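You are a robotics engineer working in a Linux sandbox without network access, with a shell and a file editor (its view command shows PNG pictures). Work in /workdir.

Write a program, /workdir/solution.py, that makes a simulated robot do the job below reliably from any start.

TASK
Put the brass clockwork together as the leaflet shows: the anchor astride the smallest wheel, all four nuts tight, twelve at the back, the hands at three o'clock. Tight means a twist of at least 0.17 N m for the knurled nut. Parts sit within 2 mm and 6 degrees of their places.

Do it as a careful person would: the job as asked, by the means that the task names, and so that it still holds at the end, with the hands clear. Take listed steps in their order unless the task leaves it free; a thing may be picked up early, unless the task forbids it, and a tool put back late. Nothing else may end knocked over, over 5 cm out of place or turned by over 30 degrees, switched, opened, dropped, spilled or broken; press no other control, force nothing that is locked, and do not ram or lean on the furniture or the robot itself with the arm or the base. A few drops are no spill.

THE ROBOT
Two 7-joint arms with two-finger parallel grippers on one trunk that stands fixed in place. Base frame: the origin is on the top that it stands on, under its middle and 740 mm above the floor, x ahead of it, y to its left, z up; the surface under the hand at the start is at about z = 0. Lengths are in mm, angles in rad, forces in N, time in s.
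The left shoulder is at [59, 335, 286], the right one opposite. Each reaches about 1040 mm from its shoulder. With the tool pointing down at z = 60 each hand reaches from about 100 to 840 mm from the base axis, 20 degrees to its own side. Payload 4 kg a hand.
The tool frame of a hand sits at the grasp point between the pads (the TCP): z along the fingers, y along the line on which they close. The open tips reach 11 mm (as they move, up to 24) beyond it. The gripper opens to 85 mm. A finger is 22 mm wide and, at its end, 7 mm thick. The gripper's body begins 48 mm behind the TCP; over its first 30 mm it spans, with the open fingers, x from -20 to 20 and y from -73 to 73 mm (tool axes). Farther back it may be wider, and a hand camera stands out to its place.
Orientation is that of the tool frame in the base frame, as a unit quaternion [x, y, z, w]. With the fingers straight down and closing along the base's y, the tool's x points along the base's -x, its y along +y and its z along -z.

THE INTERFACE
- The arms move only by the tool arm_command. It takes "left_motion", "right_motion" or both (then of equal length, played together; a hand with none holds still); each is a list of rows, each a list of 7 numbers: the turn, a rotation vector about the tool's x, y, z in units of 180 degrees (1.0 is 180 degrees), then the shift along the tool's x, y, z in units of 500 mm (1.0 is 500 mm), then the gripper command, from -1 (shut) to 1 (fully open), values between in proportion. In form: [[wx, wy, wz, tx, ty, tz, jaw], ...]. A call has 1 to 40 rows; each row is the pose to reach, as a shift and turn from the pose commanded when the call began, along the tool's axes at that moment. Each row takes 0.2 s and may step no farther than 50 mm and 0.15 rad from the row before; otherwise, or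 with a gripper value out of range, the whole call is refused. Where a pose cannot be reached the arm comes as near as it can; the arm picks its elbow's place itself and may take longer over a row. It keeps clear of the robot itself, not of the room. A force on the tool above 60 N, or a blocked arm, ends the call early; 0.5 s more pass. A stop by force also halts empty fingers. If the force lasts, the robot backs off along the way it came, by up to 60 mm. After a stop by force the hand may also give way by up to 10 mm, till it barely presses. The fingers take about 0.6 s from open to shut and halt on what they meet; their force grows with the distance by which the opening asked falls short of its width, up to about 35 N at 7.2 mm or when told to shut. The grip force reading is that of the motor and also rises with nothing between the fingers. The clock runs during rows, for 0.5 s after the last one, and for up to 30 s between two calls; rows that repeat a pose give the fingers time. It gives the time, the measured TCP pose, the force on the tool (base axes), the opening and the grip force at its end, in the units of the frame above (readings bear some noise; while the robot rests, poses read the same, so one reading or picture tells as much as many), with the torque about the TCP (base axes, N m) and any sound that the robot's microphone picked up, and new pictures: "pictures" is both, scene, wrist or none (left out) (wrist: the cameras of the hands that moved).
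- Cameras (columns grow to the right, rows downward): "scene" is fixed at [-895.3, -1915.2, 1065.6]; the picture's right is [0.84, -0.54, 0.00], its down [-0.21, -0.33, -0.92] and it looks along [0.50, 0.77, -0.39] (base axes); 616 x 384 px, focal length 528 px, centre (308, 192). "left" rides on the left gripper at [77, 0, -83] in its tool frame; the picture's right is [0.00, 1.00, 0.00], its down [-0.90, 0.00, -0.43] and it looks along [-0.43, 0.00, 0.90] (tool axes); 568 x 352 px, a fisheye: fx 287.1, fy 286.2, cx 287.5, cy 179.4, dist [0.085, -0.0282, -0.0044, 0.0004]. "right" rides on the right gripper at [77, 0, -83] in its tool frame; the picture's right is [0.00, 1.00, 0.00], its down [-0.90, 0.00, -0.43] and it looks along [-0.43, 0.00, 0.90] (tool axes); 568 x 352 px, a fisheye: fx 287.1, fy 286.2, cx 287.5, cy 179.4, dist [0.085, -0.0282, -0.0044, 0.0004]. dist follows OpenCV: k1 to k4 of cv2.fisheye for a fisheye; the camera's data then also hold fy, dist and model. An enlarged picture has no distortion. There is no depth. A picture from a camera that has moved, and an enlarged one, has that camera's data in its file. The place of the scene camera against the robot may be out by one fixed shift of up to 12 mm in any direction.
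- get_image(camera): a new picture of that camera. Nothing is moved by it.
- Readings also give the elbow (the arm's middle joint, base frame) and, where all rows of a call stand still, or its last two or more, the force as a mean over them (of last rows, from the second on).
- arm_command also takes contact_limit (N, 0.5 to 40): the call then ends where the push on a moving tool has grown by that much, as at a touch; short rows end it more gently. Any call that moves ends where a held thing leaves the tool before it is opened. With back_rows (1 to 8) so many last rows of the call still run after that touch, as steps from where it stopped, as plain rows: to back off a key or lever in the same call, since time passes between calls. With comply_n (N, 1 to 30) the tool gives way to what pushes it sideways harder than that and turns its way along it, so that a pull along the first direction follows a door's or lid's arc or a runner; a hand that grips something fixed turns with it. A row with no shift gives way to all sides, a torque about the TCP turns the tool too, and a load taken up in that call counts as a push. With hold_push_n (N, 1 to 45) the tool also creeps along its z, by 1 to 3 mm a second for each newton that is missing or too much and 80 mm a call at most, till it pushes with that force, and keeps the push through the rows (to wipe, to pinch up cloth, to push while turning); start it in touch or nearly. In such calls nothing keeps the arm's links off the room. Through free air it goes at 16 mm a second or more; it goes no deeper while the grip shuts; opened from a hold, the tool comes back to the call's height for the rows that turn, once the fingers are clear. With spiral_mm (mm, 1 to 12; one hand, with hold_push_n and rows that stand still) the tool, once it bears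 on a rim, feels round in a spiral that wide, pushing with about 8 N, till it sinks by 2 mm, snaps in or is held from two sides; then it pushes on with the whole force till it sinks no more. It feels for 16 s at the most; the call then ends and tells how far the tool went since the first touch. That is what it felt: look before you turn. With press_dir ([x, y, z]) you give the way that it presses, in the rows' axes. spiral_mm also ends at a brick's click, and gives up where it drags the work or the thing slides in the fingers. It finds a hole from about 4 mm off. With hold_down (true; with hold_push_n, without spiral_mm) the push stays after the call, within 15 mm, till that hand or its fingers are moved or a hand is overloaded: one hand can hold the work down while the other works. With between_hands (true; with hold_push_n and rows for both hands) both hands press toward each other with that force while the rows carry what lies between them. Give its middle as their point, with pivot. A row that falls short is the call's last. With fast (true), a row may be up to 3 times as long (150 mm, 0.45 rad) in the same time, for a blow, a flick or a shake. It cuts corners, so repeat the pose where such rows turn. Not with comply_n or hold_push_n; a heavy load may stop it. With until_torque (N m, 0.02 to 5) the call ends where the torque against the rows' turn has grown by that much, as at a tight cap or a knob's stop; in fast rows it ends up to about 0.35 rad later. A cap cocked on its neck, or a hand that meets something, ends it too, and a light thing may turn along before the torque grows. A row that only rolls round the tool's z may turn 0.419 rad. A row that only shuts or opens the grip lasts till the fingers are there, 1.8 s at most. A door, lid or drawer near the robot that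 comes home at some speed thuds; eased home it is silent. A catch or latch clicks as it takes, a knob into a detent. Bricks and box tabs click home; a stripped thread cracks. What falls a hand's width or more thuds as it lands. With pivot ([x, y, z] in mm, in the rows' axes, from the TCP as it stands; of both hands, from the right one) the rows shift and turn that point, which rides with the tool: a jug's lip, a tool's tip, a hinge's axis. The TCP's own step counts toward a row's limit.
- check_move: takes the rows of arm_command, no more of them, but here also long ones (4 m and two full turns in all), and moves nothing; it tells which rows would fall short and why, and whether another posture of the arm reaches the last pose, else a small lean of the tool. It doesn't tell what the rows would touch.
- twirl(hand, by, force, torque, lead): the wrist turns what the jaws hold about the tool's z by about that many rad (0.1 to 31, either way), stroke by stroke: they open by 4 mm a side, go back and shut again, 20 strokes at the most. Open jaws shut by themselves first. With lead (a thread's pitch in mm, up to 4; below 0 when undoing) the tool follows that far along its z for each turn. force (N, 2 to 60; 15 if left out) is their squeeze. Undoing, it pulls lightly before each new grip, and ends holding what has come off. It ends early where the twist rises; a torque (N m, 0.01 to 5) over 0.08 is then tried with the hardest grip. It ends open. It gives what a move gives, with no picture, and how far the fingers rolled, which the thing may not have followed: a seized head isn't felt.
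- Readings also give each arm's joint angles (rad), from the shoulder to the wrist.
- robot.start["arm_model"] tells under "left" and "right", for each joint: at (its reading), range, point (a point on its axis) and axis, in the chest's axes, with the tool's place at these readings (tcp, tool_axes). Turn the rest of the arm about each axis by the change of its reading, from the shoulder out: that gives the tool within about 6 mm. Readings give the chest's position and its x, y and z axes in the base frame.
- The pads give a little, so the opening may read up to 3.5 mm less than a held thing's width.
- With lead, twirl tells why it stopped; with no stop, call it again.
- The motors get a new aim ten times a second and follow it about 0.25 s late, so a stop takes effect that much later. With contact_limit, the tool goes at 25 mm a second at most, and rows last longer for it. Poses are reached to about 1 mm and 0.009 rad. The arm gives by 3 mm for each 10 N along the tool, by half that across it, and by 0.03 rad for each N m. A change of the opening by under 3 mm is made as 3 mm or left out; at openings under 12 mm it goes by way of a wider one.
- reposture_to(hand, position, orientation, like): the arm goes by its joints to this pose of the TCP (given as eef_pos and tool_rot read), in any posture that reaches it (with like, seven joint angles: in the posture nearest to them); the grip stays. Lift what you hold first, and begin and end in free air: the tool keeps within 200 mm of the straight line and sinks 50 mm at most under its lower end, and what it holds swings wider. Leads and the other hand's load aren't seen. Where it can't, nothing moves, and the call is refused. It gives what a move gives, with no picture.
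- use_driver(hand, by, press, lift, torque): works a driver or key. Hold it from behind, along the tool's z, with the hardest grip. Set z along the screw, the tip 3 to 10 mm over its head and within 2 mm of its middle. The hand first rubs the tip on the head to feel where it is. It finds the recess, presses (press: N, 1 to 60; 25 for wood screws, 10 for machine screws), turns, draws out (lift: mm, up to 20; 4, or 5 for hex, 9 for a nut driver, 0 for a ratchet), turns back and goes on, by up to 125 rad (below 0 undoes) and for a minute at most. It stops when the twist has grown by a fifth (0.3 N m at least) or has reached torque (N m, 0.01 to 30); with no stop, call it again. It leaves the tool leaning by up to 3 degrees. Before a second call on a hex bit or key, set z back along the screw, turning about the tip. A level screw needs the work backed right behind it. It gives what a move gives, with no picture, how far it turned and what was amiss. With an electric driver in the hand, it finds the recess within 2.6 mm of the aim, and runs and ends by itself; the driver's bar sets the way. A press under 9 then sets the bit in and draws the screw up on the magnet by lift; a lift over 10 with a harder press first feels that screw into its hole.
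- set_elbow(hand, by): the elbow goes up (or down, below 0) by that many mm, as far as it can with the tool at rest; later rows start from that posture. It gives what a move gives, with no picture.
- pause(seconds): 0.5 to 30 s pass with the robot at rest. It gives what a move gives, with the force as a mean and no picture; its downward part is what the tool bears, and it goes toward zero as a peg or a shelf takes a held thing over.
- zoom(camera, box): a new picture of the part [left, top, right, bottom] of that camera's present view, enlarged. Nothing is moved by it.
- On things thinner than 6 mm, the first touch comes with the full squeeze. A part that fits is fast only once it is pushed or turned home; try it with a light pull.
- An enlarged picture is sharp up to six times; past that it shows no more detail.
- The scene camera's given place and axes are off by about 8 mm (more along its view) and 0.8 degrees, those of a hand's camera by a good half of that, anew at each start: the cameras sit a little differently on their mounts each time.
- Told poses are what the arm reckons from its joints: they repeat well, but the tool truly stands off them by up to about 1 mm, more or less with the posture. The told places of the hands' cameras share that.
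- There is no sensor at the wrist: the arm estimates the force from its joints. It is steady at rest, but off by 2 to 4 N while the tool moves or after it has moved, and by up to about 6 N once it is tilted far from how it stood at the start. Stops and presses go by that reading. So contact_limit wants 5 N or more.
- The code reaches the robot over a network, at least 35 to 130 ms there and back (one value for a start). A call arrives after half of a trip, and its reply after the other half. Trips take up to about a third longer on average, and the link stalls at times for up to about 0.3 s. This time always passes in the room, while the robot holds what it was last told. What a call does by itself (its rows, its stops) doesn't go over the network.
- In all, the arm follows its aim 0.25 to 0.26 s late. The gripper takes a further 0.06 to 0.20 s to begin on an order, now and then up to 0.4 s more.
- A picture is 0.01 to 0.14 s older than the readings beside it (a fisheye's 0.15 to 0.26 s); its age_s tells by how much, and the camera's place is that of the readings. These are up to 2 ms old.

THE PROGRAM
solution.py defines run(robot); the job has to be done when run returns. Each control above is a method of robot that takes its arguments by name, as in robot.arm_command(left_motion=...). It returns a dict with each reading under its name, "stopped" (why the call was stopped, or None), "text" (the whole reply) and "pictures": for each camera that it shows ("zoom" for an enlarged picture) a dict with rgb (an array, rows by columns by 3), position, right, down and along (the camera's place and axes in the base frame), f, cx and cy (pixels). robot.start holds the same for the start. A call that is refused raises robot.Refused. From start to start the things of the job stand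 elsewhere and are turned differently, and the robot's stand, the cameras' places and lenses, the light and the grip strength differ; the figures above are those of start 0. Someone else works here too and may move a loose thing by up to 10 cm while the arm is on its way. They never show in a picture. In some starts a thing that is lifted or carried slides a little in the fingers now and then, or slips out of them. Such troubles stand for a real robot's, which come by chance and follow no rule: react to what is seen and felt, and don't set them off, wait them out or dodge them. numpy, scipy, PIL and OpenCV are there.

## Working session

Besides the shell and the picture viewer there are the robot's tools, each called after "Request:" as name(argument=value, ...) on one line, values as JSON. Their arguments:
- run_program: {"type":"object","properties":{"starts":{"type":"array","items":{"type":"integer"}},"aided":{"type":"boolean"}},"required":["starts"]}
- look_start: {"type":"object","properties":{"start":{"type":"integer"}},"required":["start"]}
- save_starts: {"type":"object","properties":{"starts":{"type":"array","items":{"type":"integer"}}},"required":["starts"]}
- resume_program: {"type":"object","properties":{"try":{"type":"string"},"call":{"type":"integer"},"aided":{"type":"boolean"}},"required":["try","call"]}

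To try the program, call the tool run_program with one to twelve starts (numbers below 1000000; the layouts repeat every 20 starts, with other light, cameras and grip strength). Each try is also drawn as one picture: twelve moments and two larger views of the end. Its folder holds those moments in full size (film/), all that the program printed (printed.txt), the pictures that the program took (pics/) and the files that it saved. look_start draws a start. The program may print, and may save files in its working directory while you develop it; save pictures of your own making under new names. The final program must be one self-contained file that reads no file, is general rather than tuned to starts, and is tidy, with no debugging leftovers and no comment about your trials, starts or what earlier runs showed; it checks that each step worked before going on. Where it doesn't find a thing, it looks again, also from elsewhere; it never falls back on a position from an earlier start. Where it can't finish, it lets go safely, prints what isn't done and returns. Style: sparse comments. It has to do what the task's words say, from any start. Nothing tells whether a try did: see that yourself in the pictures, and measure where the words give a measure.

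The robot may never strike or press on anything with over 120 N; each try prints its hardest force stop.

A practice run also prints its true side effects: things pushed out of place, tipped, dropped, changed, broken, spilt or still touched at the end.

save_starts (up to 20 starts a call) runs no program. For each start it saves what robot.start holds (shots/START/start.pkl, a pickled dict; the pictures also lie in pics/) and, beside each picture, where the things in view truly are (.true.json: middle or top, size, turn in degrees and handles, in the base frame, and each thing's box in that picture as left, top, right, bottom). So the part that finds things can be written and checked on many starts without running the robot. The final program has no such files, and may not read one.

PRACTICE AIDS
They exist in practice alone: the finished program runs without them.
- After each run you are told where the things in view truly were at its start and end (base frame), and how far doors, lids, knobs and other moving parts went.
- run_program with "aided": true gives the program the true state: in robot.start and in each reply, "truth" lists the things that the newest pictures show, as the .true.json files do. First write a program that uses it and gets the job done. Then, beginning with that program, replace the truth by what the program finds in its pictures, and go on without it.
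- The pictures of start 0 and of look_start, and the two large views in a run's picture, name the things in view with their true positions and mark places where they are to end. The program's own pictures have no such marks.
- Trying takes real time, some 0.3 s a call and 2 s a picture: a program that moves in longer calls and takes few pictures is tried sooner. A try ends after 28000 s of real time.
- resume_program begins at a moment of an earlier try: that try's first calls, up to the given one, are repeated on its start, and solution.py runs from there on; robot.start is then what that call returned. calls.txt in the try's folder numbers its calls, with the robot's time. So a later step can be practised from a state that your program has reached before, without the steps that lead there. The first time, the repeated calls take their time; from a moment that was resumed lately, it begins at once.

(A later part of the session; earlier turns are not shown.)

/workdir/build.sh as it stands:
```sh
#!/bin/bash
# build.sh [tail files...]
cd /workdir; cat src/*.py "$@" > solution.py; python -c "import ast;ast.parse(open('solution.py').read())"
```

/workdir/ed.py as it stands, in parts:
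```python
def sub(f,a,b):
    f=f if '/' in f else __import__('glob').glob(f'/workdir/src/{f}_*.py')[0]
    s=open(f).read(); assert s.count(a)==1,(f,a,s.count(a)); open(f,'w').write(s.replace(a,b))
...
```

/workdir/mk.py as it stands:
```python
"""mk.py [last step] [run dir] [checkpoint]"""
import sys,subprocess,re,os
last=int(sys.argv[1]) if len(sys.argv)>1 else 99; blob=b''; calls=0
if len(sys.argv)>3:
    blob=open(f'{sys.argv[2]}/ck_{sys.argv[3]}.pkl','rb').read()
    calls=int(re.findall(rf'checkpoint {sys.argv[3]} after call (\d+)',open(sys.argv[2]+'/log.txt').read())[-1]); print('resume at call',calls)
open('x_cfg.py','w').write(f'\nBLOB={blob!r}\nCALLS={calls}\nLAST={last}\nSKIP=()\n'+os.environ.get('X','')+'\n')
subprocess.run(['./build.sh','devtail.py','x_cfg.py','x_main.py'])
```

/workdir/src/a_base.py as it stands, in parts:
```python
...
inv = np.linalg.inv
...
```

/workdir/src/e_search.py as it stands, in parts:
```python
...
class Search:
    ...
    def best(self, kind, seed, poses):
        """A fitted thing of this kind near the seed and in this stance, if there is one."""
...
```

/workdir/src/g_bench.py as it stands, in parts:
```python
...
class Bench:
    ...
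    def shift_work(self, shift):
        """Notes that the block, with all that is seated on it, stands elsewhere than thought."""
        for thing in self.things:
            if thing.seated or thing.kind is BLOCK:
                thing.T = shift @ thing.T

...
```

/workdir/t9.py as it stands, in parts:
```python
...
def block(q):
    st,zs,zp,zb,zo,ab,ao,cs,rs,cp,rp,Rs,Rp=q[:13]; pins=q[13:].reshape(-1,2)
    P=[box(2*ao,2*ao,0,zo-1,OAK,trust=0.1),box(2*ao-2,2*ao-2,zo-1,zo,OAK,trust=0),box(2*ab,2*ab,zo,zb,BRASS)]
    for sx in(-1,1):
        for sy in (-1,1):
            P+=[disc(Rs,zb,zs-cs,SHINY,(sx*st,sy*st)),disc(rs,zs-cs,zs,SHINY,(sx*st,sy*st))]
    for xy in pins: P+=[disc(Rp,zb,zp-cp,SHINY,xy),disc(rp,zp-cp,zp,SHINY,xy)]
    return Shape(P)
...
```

```bash
cd /workdir && cat src/f_arm.py src/g_bench.py
```

```text
# ---------------------------------------------------------------- an arm and its camera

FLIP = np.diag([1.0, -1.0, -1.0])
JOINT_AXES = np.array([(0, 0, 1)] + [(0, 1, 0), (0, 0, -1)] * 3)
GRAIN = np.array([1, 1, 1, 300, 300, 300])
TABLE_GREEN = np.array([100, 138, 110]) / 255


class Setback(Exception):
    """A step did not work; the job goes back to looking."""


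class Refusal(Setback):
    """The robot would not take an order; nothing has moved."""


class Slip(Setback):
    """What was held has left the fingers."""


def pointing_down(yaw, lean=(0, 0, 0)):
    return pose(turn=lean)[:3, :3] @ yawed(yaw)[:3, :3] @ FLIP


def told_camera(picture):
    u, _, vt = np.linalg.svd(np.c_[picture['right'], picture['down'], picture['along']])
    return pose(picture['position'], u @ vt)


def straight(A, B, shift=40.0, turn=0.13):
    step = gap(A, B)
    count = int(max(1, np.ceil(norm(step[:3]) / shift), np.ceil(norm(step[3:]) / turn)))
    return [nudged(A, step * (k + 1) / count) for k in range(count)]


def paced(poses, shift=42.0, turn=0.135):
    """Rows along a line of poses that start and end slowly."""
    steps = [gap(A, B) for A, B in zip(poses, poses[1:])]
    marks = np.cumsum([0] + [max(norm(s[:3]) / shift, norm(s[3:]) / turn, 1e-6) for s in steps])
    speeds = [0.4, 0.4]
    while sum(speeds) < marks[-1]:
        speeds.insert(len(speeds) // 2, 0.75 if len(speeds) < 4 else 1.0)
    rows = []
    for mark in np.cumsum(speeds) / sum(speeds) * marks[-1]:
        k = min(np.searchsorted(marks, mark), len(steps)) - 1
        rows.append(nudged(poses[k], steps[k] * (mark - marks[k]) / (marks[k + 1] - marks[k])))
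    return rows


class Arm:
    def __init__(self, robot, readings, side):
        self.robot, self.readings, self.side = robot, readings, side
        self.sign = 1 if side == 'left' else -1
        self.mirror = np.array([-self.sign, 1] * 3 + [-self.sign])
        self.base = np.r_[robot.start['arm_model'][side]['point'][0][:2], 0]
        self.shoulder = self.base + SHOULDER_HEIGHT * UP
        self.lens = robot.start['pictures'][side]
        self.camera_in_tool = inv(self.tool) @ told_camera(self.lens)
        self.mount, self.gains, self.calibrated = np.eye(4), np.ones(3), False
        self.width, self.load, self.load_in_tool, self.load_width = 85.0, None, None, 0.0
        self.mishaps = []

    def reading(self, name):
        return self.readings[f'{self.side}_{name}']

    @property
    def tool(self):
        return pose(self.reading('eef_pos'), Rotation.from_quat(self.reading('tool_rot')).as_matrix())

    @property
    def opening(self):
        return self.reading('grip_width')

    @property
    def empty(self):
        return self.opening < 0.4 * self.load_width

    # Shape and reach

    def joints(self, T):
        """Elbow and wrist for tool poses, with the elbow up."""
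        wrist = T[..., :3, 3] - HAND * T[..., :3, 2]
        span, line = norm(wrist - self.shoulder, axis=-1, keepdims=True), unit(wrist - self.shoulder)
        along = np.clip((span ** 2 + UPPER_ARM ** 2 - FOREARM ** 2) / (2 * span), 0, UPPER_ARM)
        return self.shoulder + along * line + np.sqrt(UPPER_ARM ** 2 - along ** 2) * unit(UP - line[..., 2:] * line), wrist

    def posture(self, T):
        """The joint angles for tool poses, with the elbow up."""
        elbow, wrist = self.joints(T)
        azimuth, forearm = heading(wrist - self.shoulder), unit(wrist - elbow)
        upper, fore = (np.arctan2(dot(v, flat(azimuth)), v[..., 2]) for v in (elbow - self.shoulder, forearm))
        side = flat(azimuth + PI / 2)
        R = np.stack([np.cross(side, forearm), side, forearm], -2) @ (T @ yawed(PI))[..., :3, :3]
        twist, roll = heading(R[..., 2]), heading(R[..., 2, :] * (-1, 1, 0))
        return self.mirror * np.stack([azimuth, upper, 0 * roll, wrap(fore - upper), -twist, tilt_of(R), -roll], -1)

    def tool_at(self, angles):
        T = pose(self.shoulder)
        for angle, axis, length in zip(angles * self.mirror, JOINT_AXES, (0, UPPER_ARM, 0, FOREARM, 0, HAND, 0)):
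            T = T @ pose(turn=angle * axis) @ pose(length * UP)
        return T @ yawed(PI)

    def strain(self, T):
        """How awkward tool poses are; infinite where the arm cannot take them."""
        T = np.asarray(T)
        angles = np.moveaxis(self.posture(T), -1, 0)
        inward, (twist, hinge, roll) = angles[0], np.abs(angles[4:])
        out = self.joints(T)[1] - self.shoulder
        span = norm(out, axis=-1)
        within = ((247 < span) & (span < 722) & (norm(out[..., :2], axis=-1) > 140) & (-2.9 < inward) & (inward < 1.6)
                  & (twist < 2.2) & (0.08 < hinge) & (hinge < 1.95) & (roll < 2.6))
        cost = ((roll / 2) ** 4 + 0.2 * roll + (twist / 1.7) ** 4 + ramp(span, 660, 722) + ramp(span, 275, 247)
                + ramp(hinge, 0.3, 0.05) + ramp(-self.sign * T[..., 1, 3], 0, 330))
        return np.where(within, cost, np.inf)

    def reaches(self, T):
        return np.isfinite(self.strain(T)).all()

    def hand(self, T=None):
        T = self.tool if T is None else T
        bodies = [(gripper(self.opening), T)]
        return bodies + [(self.load.kind.shape, T @ self.load_in_tool)] if self.load else bodies

    def limbs(self, T=None):
        elbow, wrist = self.joints(self.tool if T is None else T)
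        if T is None:
            elbow = np.array(self.reading('elbow'), float)
        return [link(self.shoulder, elbow), link(elbow, wrist)]

    def polar(self, T):
        """Azimuth, radius, height, roll and lean of a tool pose about this arm's base."""
        out = T[:3, 3] - self.base
        azimuth, lean = heading(out), swing(-UP, T[:3, 2])
        roll = wrap(heading(pose(turn=-lean)[:3, :3] @ T[:3, 0]) - azimuth)
        return np.r_[azimuth, norm(out[:2]), out[2], roll, carry(yawed(-azimuth), lean)[:2]]

    def from_polar(self, c):
        return yawed(c[0], self.base) @ pose((c[1], 0, c[2]), pointing_down(c[3], (c[4], c[5], 0)))

    def legs(self, stops):
        """Lines of poses through the stops, each with whether the joints sweep it or the tool goes straight."""
        drift = self.reading('joint angles') - self.posture(self.tool)
        for A, B in zip([self.tool, *stops], stops):
            a, b = self.posture(A) + drift, self.posture(B)
            plain = np.abs(b - self.posture(A))[::2].max() < 0.05 or np.abs(b - a)[::2].max() < 0.45
            if plain and (self.reaches(straight(A, B, 25)) or not self.reaches(A)):
                yield False, straight(A, B, 25)
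                continue
            drift, off = 0, gap(self.tool_at(a), A)
            pieces = int(abs(b[0] - a[0]) / 1.2) + 1
            count = int(np.abs((b - a) * (24, 24, 8, 16, 8, 12, 6)).max() / pieces) + 1
            for shares in np.linspace(0, 1, pieces * count + 1)[1:].reshape(pieces, count):
                yield True, [nudged(self.tool_at(a + (b - a) * s), off * (1 - s)) for s in shares]

    def detours(self, goal, random):
        """Stops on the way to the goal, the low and direct ways first."""
        yield []
        for rise in (0, 35, 75, 130, 200, 280):
            level = max(self.tool[2, 3], goal[2, 3]) + rise
            up, over = (shifted(T, (level - T[2, 3]) * UP) for T in (self.tool, goal))
            a, b = self.polar(up), self.polar(over)
            drawn_in = ([np.r_[c[0], radius, c[2:]] for c in (a, b)] for radius in (280, 180))
            for bends in ([], [np.r_[b[0], a[1:]]], [np.r_[a[0], b[1:]]], *drawn_in):
                yield [up, *map(self.from_polar, bends), over]
        for _ in range(60):
            up, over = (T @ pose((0, 0, -random.choice((0, 40, 90)))) for T in (self.tool, goal))
            a, b = self.polar(up), self.polar(over)
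            via = a + (b - a) * random.random(6)
            via[1:3], via[4:] = random.uniform((250, 170), (560, 450)), 0
            yield [up, self.from_polar(via), over]

    def routes(self, goal, random):
        for stops in self.detours(goal, random):
            stops = [B for A, B in zip([self.tool, *stops], stops) if norm(gap(A, B) * GRAIN) > 2]
            stops = [T for T in stops if norm(gap(T, goal) * GRAIN) > 2] + [goal]
            if self.reaches(stops):
                yield list(self.legs(stops))

    # Moving

    def call(self, name, **arguments):
        try:
            reply = getattr(self.robot, name)(**arguments)
        except self.robot.Refused as refusal:
            raise Refusal(f'{name} was refused: {refusal}')
        self.readings.update(reply)
        if self.load:
            self.load.T = self.tool @ self.load_in_tool
            if self.empty:
                raise Slip(f'the {self.load.kind.name} left the fingers')
        return reply

    def rows(self, poses):
        back, jaw = inv(self.tool), float(np.clip(self.width / 42.5 - 1, -1, 1))
        return [[*map(float, np.r_[rotvec(back @ T) / PI, (back @ T)[:3, 3] / 500]), jaw] for T in poses]

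    def send(self, poses, **options):
        """Runs through the poses; gives the reason if something stopped the arm."""
        while poses:
            count = 40 if options else 20
            batch, poses = poses[:count], poses[count:]
            reply = self.call('arm_command', **{self.side + '_motion': self.rows(batch)}, pictures='none', **options)
            if reply['stopped']:
                return reply['stopped']
            miss = gap(self.tool, batch[-1])
            if 'hold_push_n' not in options and (norm(miss[:3]) > 14 or norm(miss[3:]) > 0.06):
                return 'the arm fell short'
        return None

    def follow(self, line):
        rows = paced(line)
        stop = self.send(rows + [rows[-1]] * 2)
        if stop:
            self.mishaps.append(line[-1])
            raise Setback(stop)

    def sweep(self, line):
        """Goes by the joints to the line's end, which also keeps the elbow up."""
        T = line[-1]
        try:
            stop = self.call('reposture_to', hand=self.side, position=T[:3, 3].tolist(), like=self.posture(T).tolist(),
                             orientation=Rotation.from_matrix(T[:3, :3]).as_quat().tolist())['stopped']
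        except Refusal:
            return self.follow([self.tool, *line])
        if stop:
            raise Setback(stop)

    def move(self, goal):
        self.follow([self.tool, goal])

    def settle(self, goal, within):
        """Takes out what is left between the measured pose and the goal."""
        for _ in range(3):
            miss = gap(self.tool, goal)
            if norm(miss[:3]) < within and norm(miss[3:]) < 0.012:
                break
            self.move(goal)

    def set_fingers(self, width):
        if width == self.width and abs(width - self.opening) < 3:
            return
        self.width = width
        self.call('arm_command', **{self.side + '_motion': self.rows([self.tool] * 4)}, pictures='none')

    # Looking

    def zoom(self, box):
        picture = self.robot.zoom(camera=self.side, box=[float(x) for x in box])['pictures']['zoom']
        return View(picture, told_camera(picture) @ self.mount, self.gains, self.hand()[:1])

    def look(self, point, radius):
        """An enlarged view of what lies within the radius of a point."""
        p = carry(inv(self.tool @ self.camera_in_tool @ self.mount), point)
        lens, size = self.lens, np.array(self.lens['rgb'].shape[1::-1])
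        uv = cv2.fisheye.distortPoints((p[:2] / p[2]).reshape(1, 1, 2), np.diag([lens['f'], lens['fy'], 1.0]),
                                       np.array(lens['dist'], float)).ravel() + (lens['cx'], lens['cy'])
        uv = np.clip(uv, 12, size - 12)
        half = np.minimum(max(47, lens['f'] * np.arctan(radius / norm(p))), np.minimum(uv, size - uv))
        return self.zoom([*(uv - half), *(uv + half)])

    def look_wide(self):
        return self.zoom([0, 0, *self.lens['rgb'].shape[1::-1]])

    def balance_colours(self, view):
        hue, sat, val = cv2.split(cv2.cvtColor(view.rgb, cv2.COLOR_RGB2HSV))
        green = (hue > 68) & (hue < 190) & (sat > 0.1) & (val > 0.18) & view.downward
        if green.mean() > 0.05:
            self.gains = self.gains * TABLE_GREEN / np.median(view.rgb[green], axis=0)

    def gaze(self, point, R, distance, slant=0.2, aside=0.0):
        """The tool pose from which the camera sees a point at this distance, slant rad off the tool's axis."""
        sight = unit(np.array([-np.tan(slant), np.tan(aside), 1]))
        return pose(point - R @ (CAMERA_AT + distance * sight), R)


# ---------------------------------------------------------------- knowing the bench and getting about on it

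class Bench:
    """Both arms and what they have seen so far."""

    def __init__(self, robot):
        self.readings = dict(robot.start)
        self.arms = [Arm(robot, self.readings, side) for side in ('left', 'right')]
        self.things, self.outline, self.wall, self.home = [], None, [], None
        self.random, self.shake = np.random.default_rng(0), 0.0

    def other(self, arm):
        return self.arms[arm is self.arms[0]]

    def all_of(self, kind):
        return [thing for thing in self.things if thing.kind is kind]

    def one(self, kind):
        return next(iter(self.all_of(kind)), None)

    def wanted(self, kinds):
        """The kinds, once for each thing that has not been made out for sure."""
        return [kind for kind in kinds for _ in range(kind.count - sum(t.score >= SURE for t in self.all_of(kind)))]

    def bodies(self, *without):
        return [thing.body for thing in self.things if thing not in without]

    def fixed(self, without=None):
        return [(POLE, np.eye(4))] + [(COLUMN, pose(arm.base)) for arm in self.arms if arm is not without] + self.wall

    def tall(self, arm):
        """What this arm's hand has to keep well clear of."""
        return self.fixed() + [(SHOULDER, pose(self.other(arm).base))]

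    def backdrop(self, arm, *without):
        """All that may show in this arm's pictures."""
        other = self.other(arm)
        return self.bodies(*without) + self.fixed() + other.limbs() + other.hand()[:1] + arm.limbs()

    def on_table(self, point):
        """Distance from the table's edge, below zero beyond it."""
        return cv2.pointPolygonTest(self.outline, (float(point[0]), float(point[1])), True)

    def ground(self, point):
        """Height of what a thing lying here would rest on."""
        plate = self.one(PLATE)
        supports = [(plate, TOP)] if plate and plate.seated else []
        supports += [(self.one(TRAY), 8), (self.one(BLOCK), DECK)]
        supports += [(self.one(REST), 6)] if self.wanted([PLATE]) else []
        for thing, level in supports:
            if thing and (np.abs(carry(inv(thing.T), point)[:2]) < thing.kind.shape.high[:2]).all():
                return level
        return 0

    # Moving

    def room(self, arm, T):
        """Clearance of the arm at a pose, less a reserve towards the tall things."""
        hand = arm.hand(T)
        return min(clearance(hand, self.bodies(arm.load)), clearance(hand, self.tall(arm), 40) - 10,
                   clearance(arm.limbs(T), self.fixed(arm)))

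    def elbow_room(self, arm, line, T=None):
        """Clearance of an arm along a line of poses from the other one, as it stands or at T."""
        other = self.other(arm)
        rival = other.limbs(T) + other.hand(T)
        return min(clearance(arm.hand(P) + arm.limbs(P), rival, 120) for P in line[::-2])

    def passable(self, arm, line):
        floor = min(70, lowest(arm.hand(line[0])), lowest(arm.hand(line[-1]))) - 3
        needed = min(10, self.room(arm, line[0]) - 1, self.room(arm, line[-1]) - 1)
        return (all(lowest(arm.hand(T)) > floor for T in line[1:])
                and all(self.room(arm, T) > needed for T in line[1:]))

    def travel(self, arm, goal, yielding=True):
        """Takes the hand to a pose through free air; the other arm makes way if it has to."""
        for legs in arm.routes(goal, self.random) if self.room(arm, goal) > 0 else ():
            line = [arm.tool] + [T for _, leg in legs for T in leg]
            if not self.passable(arm, line):
                continue
            if yielding and self.make_way(arm, line):
                yielding = False
            if self.elbow_room(arm, line) > min(12, self.elbow_room(arm, line[:1]) - 1):
                for by_joints, leg in legs:
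                    arm.sweep(leg) if by_joints else arm.move(leg[-1])
                return
        raise Setback(f'no free way for the {arm.side} arm')

    def make_way(self, arm, line):
        return self.elbow_room(arm, line) < 60 and self.park(self.other(arm), [arm.tool, *line])

    def perches(self, arm):
        """Free poses high up round the arm's base, the handiest first."""
        spots = sorted(itertools.product(np.arange(-0.6, 2.6, 0.15), (190, 310, 480)),
                       key=lambda spot: abs(spot[0] - 0.6) + abs(spot[1] - 310) / 150)
        poses = (arm.from_polar([arm.sign * azimuth, radius, 320, 0, 0, 0]) for azimuth, radius in spots)
        return (T for T in poses if self.room(arm, T) > 12)

    def park(self, arm, line):
        """Lifts the arm away, clear of a line of the other hand's poses; tells whether it moved."""
        other, offers = self.other(arm), []
        for T in self.perches(arm):
            offers.append((self.elbow_room(other, line, T) + self.room(arm, T) - 30, T))
            if offers[-1][0] > 85:
                break
        for room, T in sorted(offers, key=lambda offer: -offer[0])[:4]:
            if room > self.elbow_room(other, line):
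                with contextlib.suppress(Setback):
                    self.travel(arm, T, False)
                    return True
        return False

    def withdraw(self, arm, least=0):
        """Lifts the hand straight up until it is clear of everything."""
        T = arm.tool
        for rise in range(0, 160, 8):
            above = shifted(arm.tool, rise * UP)
            if rise > 64 and not arm.reaches(above):
                break
            T = above
            if rise >= least and lowest(arm.hand(T)) > 60 and clearance(arm.hand(T), self.bodies(arm.load)) > 10:
                break
        if T[2, 3] > arm.tool[2, 3] + 1:
            arm.move(T)

    def viewpoints(self, arm, point, distance):
        """Free poses from which the camera sees a point, the handiest first."""
        azimuth, now = heading(point - arm.base), arm.polar(arm.tool)
        ways = np.array(list(itertools.product(np.arange(-2.4, 2.5, 0.4), (0, -0.25, 0.25), (0, -0.25, 0.25, -0.5, -0.75))))
        poses = [arm.gaze(point, pointing_down(azimuth + roll, carry(yawed(azimuth), (side, out, 0))), distance)
                 for roll, side, out in ways]
        costs = arm.strain(poses) + 3 * norm(ways[:, 1:], axis=1) + 0.2 * np.abs(ways[:, 0] - now[3])
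        costs += self.shake * self.random.random(len(costs))
        return (poses[k] for k in np.argsort(costs) if np.isfinite(costs[k]) and self.room(arm, poses[k]) > 15)

    def visit(self, point, distance):
        """Brings the camera of a free hand over the point and gives its arm."""
        for arm in sorted(self.arms, key=lambda arm: (arm.load is not None, abs(norm((point - arm.base)[:2]) - 420))):
            for T in itertools.islice(self.viewpoints(arm, point, distance), 3):
                try:
                    self.travel(arm, T)
                    return arm
                except Slip:
                    raise
                except Setback as setback:
                    print(f'Viewpoint given up: {setback}')
        raise Setback('no viewpoint is free')

    # Looking

    def discover(self, arm, view, kinds=KINDS):
        """Brings the loose things up to date with a view and adds the missing ones that it shows."""
        for thing in self.things:
            if thing.kind is BLOCK or thing.seated or any(thing is arm.load for arm in self.arms):
                continue
            others = self.backdrop(arm, thing)
            presence = view.presence(*thing.body, others)
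            if presence is None or unit(view.eye - thing.middle)[2] < 0.55:
                continue
            found = fit([view], *thing.body, (2, 2, 0.1, 1e-3, 1e-3, 0.03 if thing.kind.period else 1e-3), others, (5, 3, 2))
            if presence < 0.2:
                thing.score = 0
            elif found.share > 0.5 and thing.score >= SURE:
                thing.T = found.T
            elif thing.kind in PARTS:
                thing.score = max(0.4, 0.8 * min(thing.score, SURE))
        if self.wanted(kinds):
            doubtful = [thing for thing in self.things if thing.score < SURE]
            search = Search(view, self.backdrop(arm, *doubtful), self.ground, self.on_table)
            for group in ((BLOCK,), (TRAY, PLATE, DIAL), (REST,), PARTS):
                for thing in search.find(self.wanted([kind for kind in group if kind in kinds])):
                    self.admit(thing)
        self.things = [thing for thing in self.things if thing.score]

    def admit(self, new):
        """Takes in a find unless better ones leave no room for it."""
        if new.kind not in PARTS:
            new.score = 1.0
        rivals = [old for old in self.things if old.score < SURE and norm(old.middle - new.middle) < 20]
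        if any(old.score > new.score for old in rivals):
            return
        for old in rivals:
            self.things.remove(old)
            if old.kind is new.kind:
                old.T, old.score, old.oriented = new.T, new.score, new.oriented
                new = old
        self.things.append(new)
        if len(self.all_of(new.kind)) > new.kind.count:
            self.things.remove(min(self.all_of(new.kind), key=lambda thing: thing.score))

    def widen_outline(self, view):
        """Grows the table's outline by the large green patches of a view."""
        green = ((view.paints[..., TABLE] > 0.8) & view.downward).astype(np.uint8)
        green = cv2.morphologyEx(cv2.morphologyEx(green, cv2.MORPH_OPEN, np.ones((3, 3))), cv2.MORPH_CLOSE, np.ones((5, 5)))
        patches = cv2.findContours(green, cv2.RETR_EXTERNAL, cv2.CHAIN_APPROX_NONE)[0]
        points = [view.onto(patch[:, 0].astype(float), 0)[:, :2] for patch in patches if cv2.contourArea(patch) > 2500]
        if self.outline is not None:
            points.append(self.outline[:, 0])
        if points:
            self.outline = cv2.convexHull(np.vstack(points).astype(np.float32))

    def get_bearings(self):
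        """Finds the table, the leaflet and the block from high up."""
        for arm in self.arms:
            arm.balance_colours(arm.look_wide())
        for step in range(8):
            views = [(arm, arm.look_wide()) for arm in self.arms]
            for arm, view in views:
                self.widen_outline(view)
            foot = None if self.wall else find_leaflet([view for _, view in views], self.on_table)
            if foot is not None:
                self.wall = [(LEAFLET, foot @ LEAFLET_LEAN), (WALL, foot)]
            for arm, view in views:
                self.discover(arm, view, [BLOCK])
            if self.wall and self.one(BLOCK):
                return
            for arm in self.arms:
                azimuth = arm.sign * (-0.35, -0.1)[step % 2]
                with contextlib.suppress(Setback):
                    self.travel(arm, arm.from_polar([azimuth, 300 + 40 * step, 380, arm.sign * (step % 4 - 1.5), 0, 0]))
        if not self.one(BLOCK):
            raise Setback('the block is nowhere in sight')

    def fit_block(self, arm, view):
        """Fits the bare block, also which way round it stands."""
        block = self.one(BLOCK)
        settings = (6, 6, 6, 0.02, 0.02, 0.03), self.backdrop(arm, block)
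        found = fit_about(12, [view], *block.body, *settings, (20, 14, 8, 5, 3, 2, 2))
        pins = Shape(sum(map(pin, PINS), []))
        turns = [found.T @ yawed(turn) for turn in SQUARE]
        shares = [fit([view], pins, T, (1, 1, 1, 1e-3, 1e-3, 1e-3), settings[1], (4, 2)).share for T in turns]
        return fit([view], BLOCK.shape, turns[np.argmax(shares)], *settings, (5, 3, 2, 2))

    def calibrate(self, arm):
        """Finds how the camera sits on the hand from views of the block on several sides."""
        block = self.one(BLOCK)
        offers, taken, sightings = list(itertools.islice(self.viewpoints(arm, block.middle, 290), 90)), [], []
        for _ in range(6 if offers else 0):
            taken.append(max(offers, key=lambda T: min((norm(gap(T, P)[3:] * (2, 2, 1)) for P in taken), default=0)))
        taken.sort(key=lambda T: -arm.polar(T)[3] * arm.polar(arm.tool)[3])
        for T, distance in zip(taken, itertools.cycle((310, 215))):
            nearer = arm.gaze(block.middle, T[:3, :3], distance)
            try:
                self.travel(arm, nearer if arm.reaches(nearer) and self.room(arm, nearer) > 15 else T)
            except Setback:
                continue
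            view = arm.look(block.middle, 135)
            found = self.fit_block(arm, view)
            print(f'calibrate {arm.side} share {found.share:.2f}', gap(block.T, found.T) * (1, 1, 1, 1e3, 1e3, 1e3))  # dev
            if found.share > 0.55:
                sightings.append((view.camera @ inv(arm.mount), inv(view.camera) @ found.T, found.info))
                arm.mount, block.T, miss = solve_mount(sightings)
        if len(sightings) < 4 or miss > 10:
            raise Setback(f'the {arm.side} camera did not see the block well enough')
        arm.calibrated = True
        print(arm.side, gap(np.eye(4), arm.mount) * [1, 1, 1, 1e3, 1e3, 1e3], miss)  # dev

    def survey(self, kinds, scale=1.0):
        """Looks over the table patch by patch until all things of these kinds are made out."""
        spots = [np.array([x, y, 0]) for x in np.arange(130, 900, 315 * scale) for y in np.arange(-560, 620, 350 * scale)]
        spots = [spot for spot in spots if self.on_table(spot) > -60]
        spots.sort(key=lambda spot: (norm(spot - self.one(BLOCK).middle) > 420, spot[1] < 0, spot[0]))
        for spot in spots:
            if not self.wanted(kinds):
                return
            with contextlib.suppress(Setback):
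                arm = self.visit(spot + self.random.normal(0, 20 * self.shake, 3) * (1, 1, 0), 430 * scale)
                view = arm.look(spot, 265 * scale)
                self.widen_outline(view)
                self.discover(arm, view)

    def search_near(self, point, kinds):
        """Looks for wanted things round a point, from two sides if need be."""
        for distance in (260, 340):
            if self.wanted(kinds):
                arm = self.visit(point + self.random.normal(0, 15, 3) * (1, 1, 0), distance)
                self.discover(arm, arm.look(point, 0.6 * distance))

    def shift_work(self, shift):
        """Notes that the block, with all that is seated on it, stands elsewhere than thought."""
        for thing in self.things:
            if thing.seated or thing.kind is BLOCK:
                thing.T = shift @ thing.T

    def fit_work(self, arm, view, T, hop):
        """Fits the block, from round the pose T, by all that shows of it and of the plate on it."""
        block = self.one(BLOCK)
        work = [block] + [plate for plate in self.all_of(PLATE) if plate.seated]
        shape = Shape(np.vstack([thing.kind.shape.placed(inv(block.T) @ thing.T) for thing in work]))
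        return fit_about(hop, [view], shape, T, (0.6 * hop, 0.6 * hop, 0.5, 1e-4, 1e-4, 0.004 * hop),
                         self.backdrop(arm, *work), (14, 8, 5, 3, 2, 2))

    def track_block(self):
        """Finds the block anew after it has been moved."""
        block = self.one(BLOCK)
        work = [block] + [thing for thing in self.things if thing.seated]
        for distance in (380, 430, 330):
            spot = block.middle + self.random.normal(0, 20, 3) * (1, 1, 0)
            arm = self.visit(spot, distance)
            view = arm.look(spot, 245)
            finds = Search(view, self.backdrop(arm, *work), lambda point: 0, self.on_table).find([BLOCK])
            starts = [squared(find.T, block.T) for find in finds] + [block.T]
            best = max((self.fit_work(arm, view, T, 14) for T in starts), key=lambda found: found.share)
            print(f'track: {len(finds)} share {best.share:.2f}', gap(block.T, best.T))  # dev
            if best.share > 0.5 or finds:
                return self.shift_work((best.T if best.share > 0.5 else starts[0]) @ inv(block.T))
        raise Setback('the block is not in sight')
```

```bash
cd /workdir && nproc && head -30 mock.py && cat devtail.py x_main.py ed.py && python - <<'E'
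from ed import *
sub('g',"""            if best.share > 0.5 or finds:
                return self.shift_work((best.T if best.share > 0.5 else starts[0]) @ inv(block.T))""","""            if best.share > 0.6 or finds:
                return self.shift_work((best.T if best.share > 0.6 else starts[0]) @ inv(block.T))""")
E
X="TIME_LIMIT=3500" python mk.py
```

```text
2
"""kinematic mock with perfect vision: mock.py ck.pkl [slip rate] [seed]"""
from dev import *
import dev, sys, time, traceback
LOG=[]
def quiet(*a): LOG.append(' '.join(map(str,a)))
dev.print=quiet
def put(arm,T):
    R=arm.readings; s=arm.side
    R[s+'_eef_pos']=T[:3,3].copy(); R[s+'_tool_rot']=Rotation.from_matrix(T[:3,:3]).as_quat()
    R[s+'_joint angles']=arm.posture(T); R[s+'_elbow']=arm.joints(T)[0]
def call(self,name,**a):
    R=self.readings; s=self.side; reply={'stopped':None,'fingers rolled':16}
    if name=='arm_command':
        rows=a[s+'_motion']; start=self.tool
        P=[start@pose(np.array(r[3:6])*500,np.array(r[:3])*PI) for r in rows]
        for T in P:
            sp=norm(self.joints(T)[1]-self.shoulder)
            if not 235<sp<731: quiet('!! out of reach',s,round(sp),self.polar(T)); break
        put(self,P[-1]); w=(rows[-1][6]+1)*42.5
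        R[s+'_grip_width']=w if w>1 else getattr(self,'mock_width',0)
        R['time']+=0.2*len(rows)+0.5
    elif name=='reposture_to':
        j=np.array(R[s+'_joint angles']); put(self,pose(a['position'],Rotation.from_quat(a['orientation']).as_matrix()))
        R['time']+=1+3*np.abs(j-R[s+'_joint angles']).max()
    elif name=='twirl': reply['stopped']='torque asked for'
    if self.load:
        self.load.T=self.tool@self.load_in_tool
        if self.empty: raise Slip('slip')
    return reply
Arm.call=call


# ---- dev hooks
import pickle as _pk, time as _time, traceback as _tb
np.set_printoptions(precision=2, suppress=True, linewidth=200)
_B = [None]; _N = [0]
def _log(*a):
    t = _B[0].arms[0].readings['time'] if _B[0] else 0
    with open('log.txt', 'a') as f:
        f.write(f'{t:6.1f} {_time.time() - _T0:5.0f} ' + ' '.join(str(x) for x in a) + '\n')
_T0 = _time.time()
_say = print
print = _log
_init = Bench.__init__
def _i(self, robot):
    _init(self, robot); _B[0] = self
Bench.__init__ = _i
_zoom = Arm.zoom
def _z(self, box):
    picture = self.robot.zoom(camera=self.side, box=[float(x) for x in box])['pictures']['zoom']
    b = _B[0]; _N[0] += 1
    import sys
    who = [f.name for f in _tb.extract_stack()[:-1] if f.name not in ('look', 'look_wide', 'look_at', '<listcomp>')][-1]
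    d = dict(picture={**picture, 'rgb': cv2.imencode('.png', picture['rgb'])[1]}, side=self.side, who=who, readings={k: v for k, v in self.readings.items() if k not in ('pictures', 'truth')},
             arms=[(a.mount, a.gains, a.width, b.things.index(a.load) if a.load in b.things else None, a.load_in_tool) for a in b.arms],
             things=[(t.kind.name, t.T, t.seated) for t in b.things], scores=[t.score for t in b.things], outline=b.outline, wall=b.wall[1][1] if b.wall else None)
    _pk.dump(d, open(f'v{_N[0]:03d}.pkl', 'wb'))
    _log(f'   [v{_N[0]:03d} {who} {self.side}]')
    return View(picture, told_camera(picture) @ self.mount, self.gains, self.hand()[:1])
Arm.zoom = _z
def show(b):
    for t in b.things:
        print(f'  {t.kind.name:13s}', t.middle.round(1), 'yaw %.0f tilt %.0f' % (np.degrees(heading(t.T[:3, 0])), np.degrees(tilt_of(t.T))), 'score %.2f' % getattr(t, 'score', 0))
def checkpoint(b, name):
    _pk.dump(dict(arms=[(a.mount, a.gains, a.width, b.things.index(a.load) if a.load in b.things else None, a.load_in_tool, a.camera_in_tool) for a in b.arms],
                  things=[(t.kind.name, t.T, t.seated, t.oriented) for t in b.things], outline=b.outline, wall=b.wall[1][1], arm_model=b.arms[0].robot.start['arm_model'],
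                  pictures={a.side: {**a.lens, 'rgb': np.zeros(a.lens['rgb'].shape[:2] + (0,))} for a in b.arms},
                  steps=[b.things.index(s.part) if s.part in b.things else None for s in b.steps], scores=[t.score for t in b.things],
                  widths=[a.load_width for a in b.arms], state=[(s.screwed, s.done) for s in b.steps]), open(f'ck_{name}.pkl', 'wb'))
    print(f'== checkpoint {name} after call {_C[0]}')
_C = [0]
class _Count:
    def __init__(s, r): s._r = r; s.start = r.start; s.Refused = r.Refused
    def __getattr__(s, n):
        f = getattr(s._r, n)
        def g(**k):
            _C[0] += 1
            return f(**k)
        return g
def restore(robot, blob):
    d = _pk.loads(blob); robot.start = dict(robot.start); robot.start['arm_model'] = d['arm_model']; robot.start['pictures'] = d['pictures']
    b = Job(robot); K = {k.name: k for k in [*PARTS, BLOCK, TRAY, REST]}
    for name, T, seated, oriented in d['things']:
        t = Thing(K[name], T); t.seated, t.oriented = seated, oriented; b.things.append(t)
    for a, (m, g, w, l, H, c) in zip(b.arms, d['arms']):
        a.mount, a.gains, a.width, a.load, a.load_in_tool, a.camera_in_tool = m, g, w, (None if l is None else b.things[l]), H, c
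    b.outline = d['outline']; b.wall = [(LEAFLET, d['wall'] @ LEAFLET_LEAN), (WALL, d['wall'])]
    for s, k in zip(b.steps, d['steps']): s.part = None if k is None else b.things[k]
    for t, x in zip(b.things, d.get('scores', ())): t.score = x
    for a, x in zip(b.arms, d.get('widths', ())): a.load_width = x
    for s, x in zip(b.steps, d.get('state', ())): s.screwed, s.done = x
    b.home = b.one(BLOCK).middle
    return b
_send = Arm.send
def _s(self, poses, **options):
    start = self.tool
    stop = _send(self, poses, **options)
    if stop and not options:
        _log('   !!', self.side, stop, '| from', self.polar(start), 'to', self.polar(poses[-1]), 'got', self.polar(self.tool), 'joints', self.reading('joint angles'), 'elbow', self.reading('elbow'),
             'model elbow', self.joints(self.tool)[0].round(), self.readings['text'][:200].replace('\n', ' '))
    return stop
Arm.send = _s
_call = Arm.call
def _c(self, name, **a):
    try:
        return _call(self, name, **a)
    except Refusal as e:
        _log('   !!', self.side, e, self.polar(self.tool), a.get('position')); raise
Arm.call = _c
_move = Arm.move
def _m(self, goal):
    g0 = gap(self.tool, goal)
    _move(self, goal)
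    if VERBOSE: _log('      move', g0 * [1, 1, 1, 1e3, 1e3, 1e3], '->', gap(self.tool, goal) * [1, 1, 1, 1e3, 1e3, 1e3])
Arm.move = _m
VERBOSE = False

def run(robot):
    robot = _Count(robot)
    try:
        if BLOB:
            b = restore(robot, BLOB); _C[0] = CALLS
        else:
            b = Job(robot)
            b.persist(b.prepare, attempts=8)
            show(b)
            checkpoint(b, 'S')
        try:
            if not any(s.done for s in b.steps):
                with contextlib.suppress(Setback):
                    b.persist(b.face_leaflet, attempts=6)
            for n, step in enumerate(b.steps[:LAST]):
                if not step.done and n not in SKIP:
                    checkpoint(b, n)
                    b.do(step)
            checkpoint(b, LAST)
            _say('ALL DONE')
        except Setback as e:
            print('Giving up', e); _say('GAVE UP', step.kind.name, e)
        b.stand_down()
    except Exception:
        print(_tb.format_exc()); _say(_tb.format_exc()[-100:])
def sub(f,a,b):
    f=f if '/' in f else __import__('glob').glob(f'/workdir/src/{f}_*.py')[0]
    s=open(f).read(); assert s.count(a)==1,(f,a,s.count(a)); open(f,'w').write(s.replace(a,b))
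def between(f,a,b,new):
    f=__import__('glob').glob(f'/workdir/src/{f}_*.py')[0]
    s=open(f).read(); assert s.count(a)==1,(f,a); i=s.index(a); j=s.index(b,i+1) if b else len(s); open(f,'w').write(s[:i]+new+s[j:])
```

```bash
cd /workdir && (time ./mk_all) 2>&1 | tail -70
```

```text
Still running in the background as job /tmp/bash_jobs.1000/9b19a8efad46 (pid 14038).
```

```bash
cd /workdir && ls /tmp/bash_jobs.1000/9b19a8efad46; cat /tmp/bash_jobs.1000/9b19a8efad46/rc 2>/dev/null; cat /tmp/bash_jobs.1000/9b19a8efad46/stdout; ps aux | grep mock | head; grep -n "best.share > 0" src/g_bench.py
```

```text
pid
rc
stderr
stdout
waiter
0
## cks/start102/ck_S.pkl done cpu 51 sim 643 relays 1
## cks/start103/ck_S.pkl done cpu 40 sim 563 relays 2
## cks/start105/ck_S.pkl done cpu 33 sim 590 relays 1
## cks/start106/ck_S.pkl FAILED nut cpu 42 sim 414 relays 1
    == 13 Setback: no grip on the nut
## cks/start107/ck_S.pkl done cpu 45 sim 677 relays 2
    == 4 tipped at 1.57
## cks/start108/ck_S.pkl done cpu 53 sim 677 relays 3
## cks/start110/ck_S.pkl done cpu 34 sim 591 relays 1
    == 3 handed over escape wheel [283.  16. 169.]
## cks/start113/ck_S.pkl done cpu 29 sim 554 relays 1
## cks/start114/ck_S.pkl done cpu 62 sim 674 relays 3
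    == 3 handed over escape wheel [388. -20. 126.]
## cks/start115/ck_S.pkl done cpu 62 sim 733 relays 5
## cks/start116/ck_S.pkl done cpu 43 sim 598 relays 0
## cks/start117/ck_S.pkl done cpu 25 sim 533 relays 1
## cks/start136/ck_S.pkl done cpu 43 sim 597 relays 0
## cks/start60/ck_S.pkl done cpu 38 sim 581 relays 2
## cks/start61/ck_S.pkl done cpu 33 sim 568 relays 2
## cks/start62/ck_S.pkl done cpu 44 sim 646 relays 1
## cks/start63/ck_S.pkl done cpu 36 sim 564 relays 2
## cks/start64/ck_S.pkl done cpu 25 sim 523 relays 0
## cks/start65/ck_S.pkl done cpu 31 sim 591 relays 1
## cks/start66/ck_S.pkl done cpu 30 sim 580 relays 3
## cks/start67/ck_S.pkl done cpu 47 sim 642 relays 1
    == 4 handed over anchor [398.  22. 128.]
## cks/start68/ck_S.pkl done cpu 52 sim 680 relays 3
## cks/start69/ck_S.pkl done cpu 32 sim 594 relays 3
## cks/start70/ck_S.pkl done cpu 29 sim 540 relays 0
## cks/start71/ck_S.pkl done cpu 58 sim 693 relays 3
## cks/start73/ck_S.pkl done cpu 32 sim 561 relays 1
## cks/start74/ck_S.pkl done cpu 65 sim 669 relays 3
    == 3 handed over escape wheel [390. -18. 128.]
## cks/start75/ck_S.pkl done cpu 64 sim 720 relays 5
## cks/start76/ck_S.pkl done cpu 44 sim 600 relays 0
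## cks/start78/ck_S.pkl done cpu 29 sim 556 relays 2
## cks/start79/ck_S.pkl done cpu 30 sim 568 relays 1
## cks/start87/ck_S.pkl done cpu 46 sim 674 relays 2
    == 4 tipped at 1.57
## cks/start91/ck_S.pkl done cpu 55 sim 696 relays 3
## cks/start92/ck_S.pkl done cpu 34 sim 566 relays 2

real	11m58.201s
user	23m5.750s
sys	0m6.958s
agent    14476  0.0  0.0   4320  2660 ?        S    19:58   0:00 grep mock
307:            if best.share > 0.6 or finds:
308:                return self.shift_work((best.T if best.share > 0.6 else starts[0]) @ inv(block.T))
```

```bash
cd /workdir && X="TIME_LIMIT=3500" python mk.py && tail -45 solution.py | head -12 && wc solution.py
```

```text
def _c(self, name, **a):
    try:
        return _call(self, name, **a)
    except Refusal as e:
        _log('   !!', self.side, e, self.polar(self.tool), a.get('position')); raise
Arm.call = _c
_move = Arm.move
def _m(self, goal):
    g0 = gap(self.tool, goal)
    _move(self, goal)
    if VERBOSE: _log('      move', g0 * [1, 1, 1, 1e3, 1e3, 1e3], '->', gap(self.tool, goal) * [1, 1, 1, 1e3, 1e3, 1e3])
Arm.move = _m
  2319  14414 117065 solution.py
```

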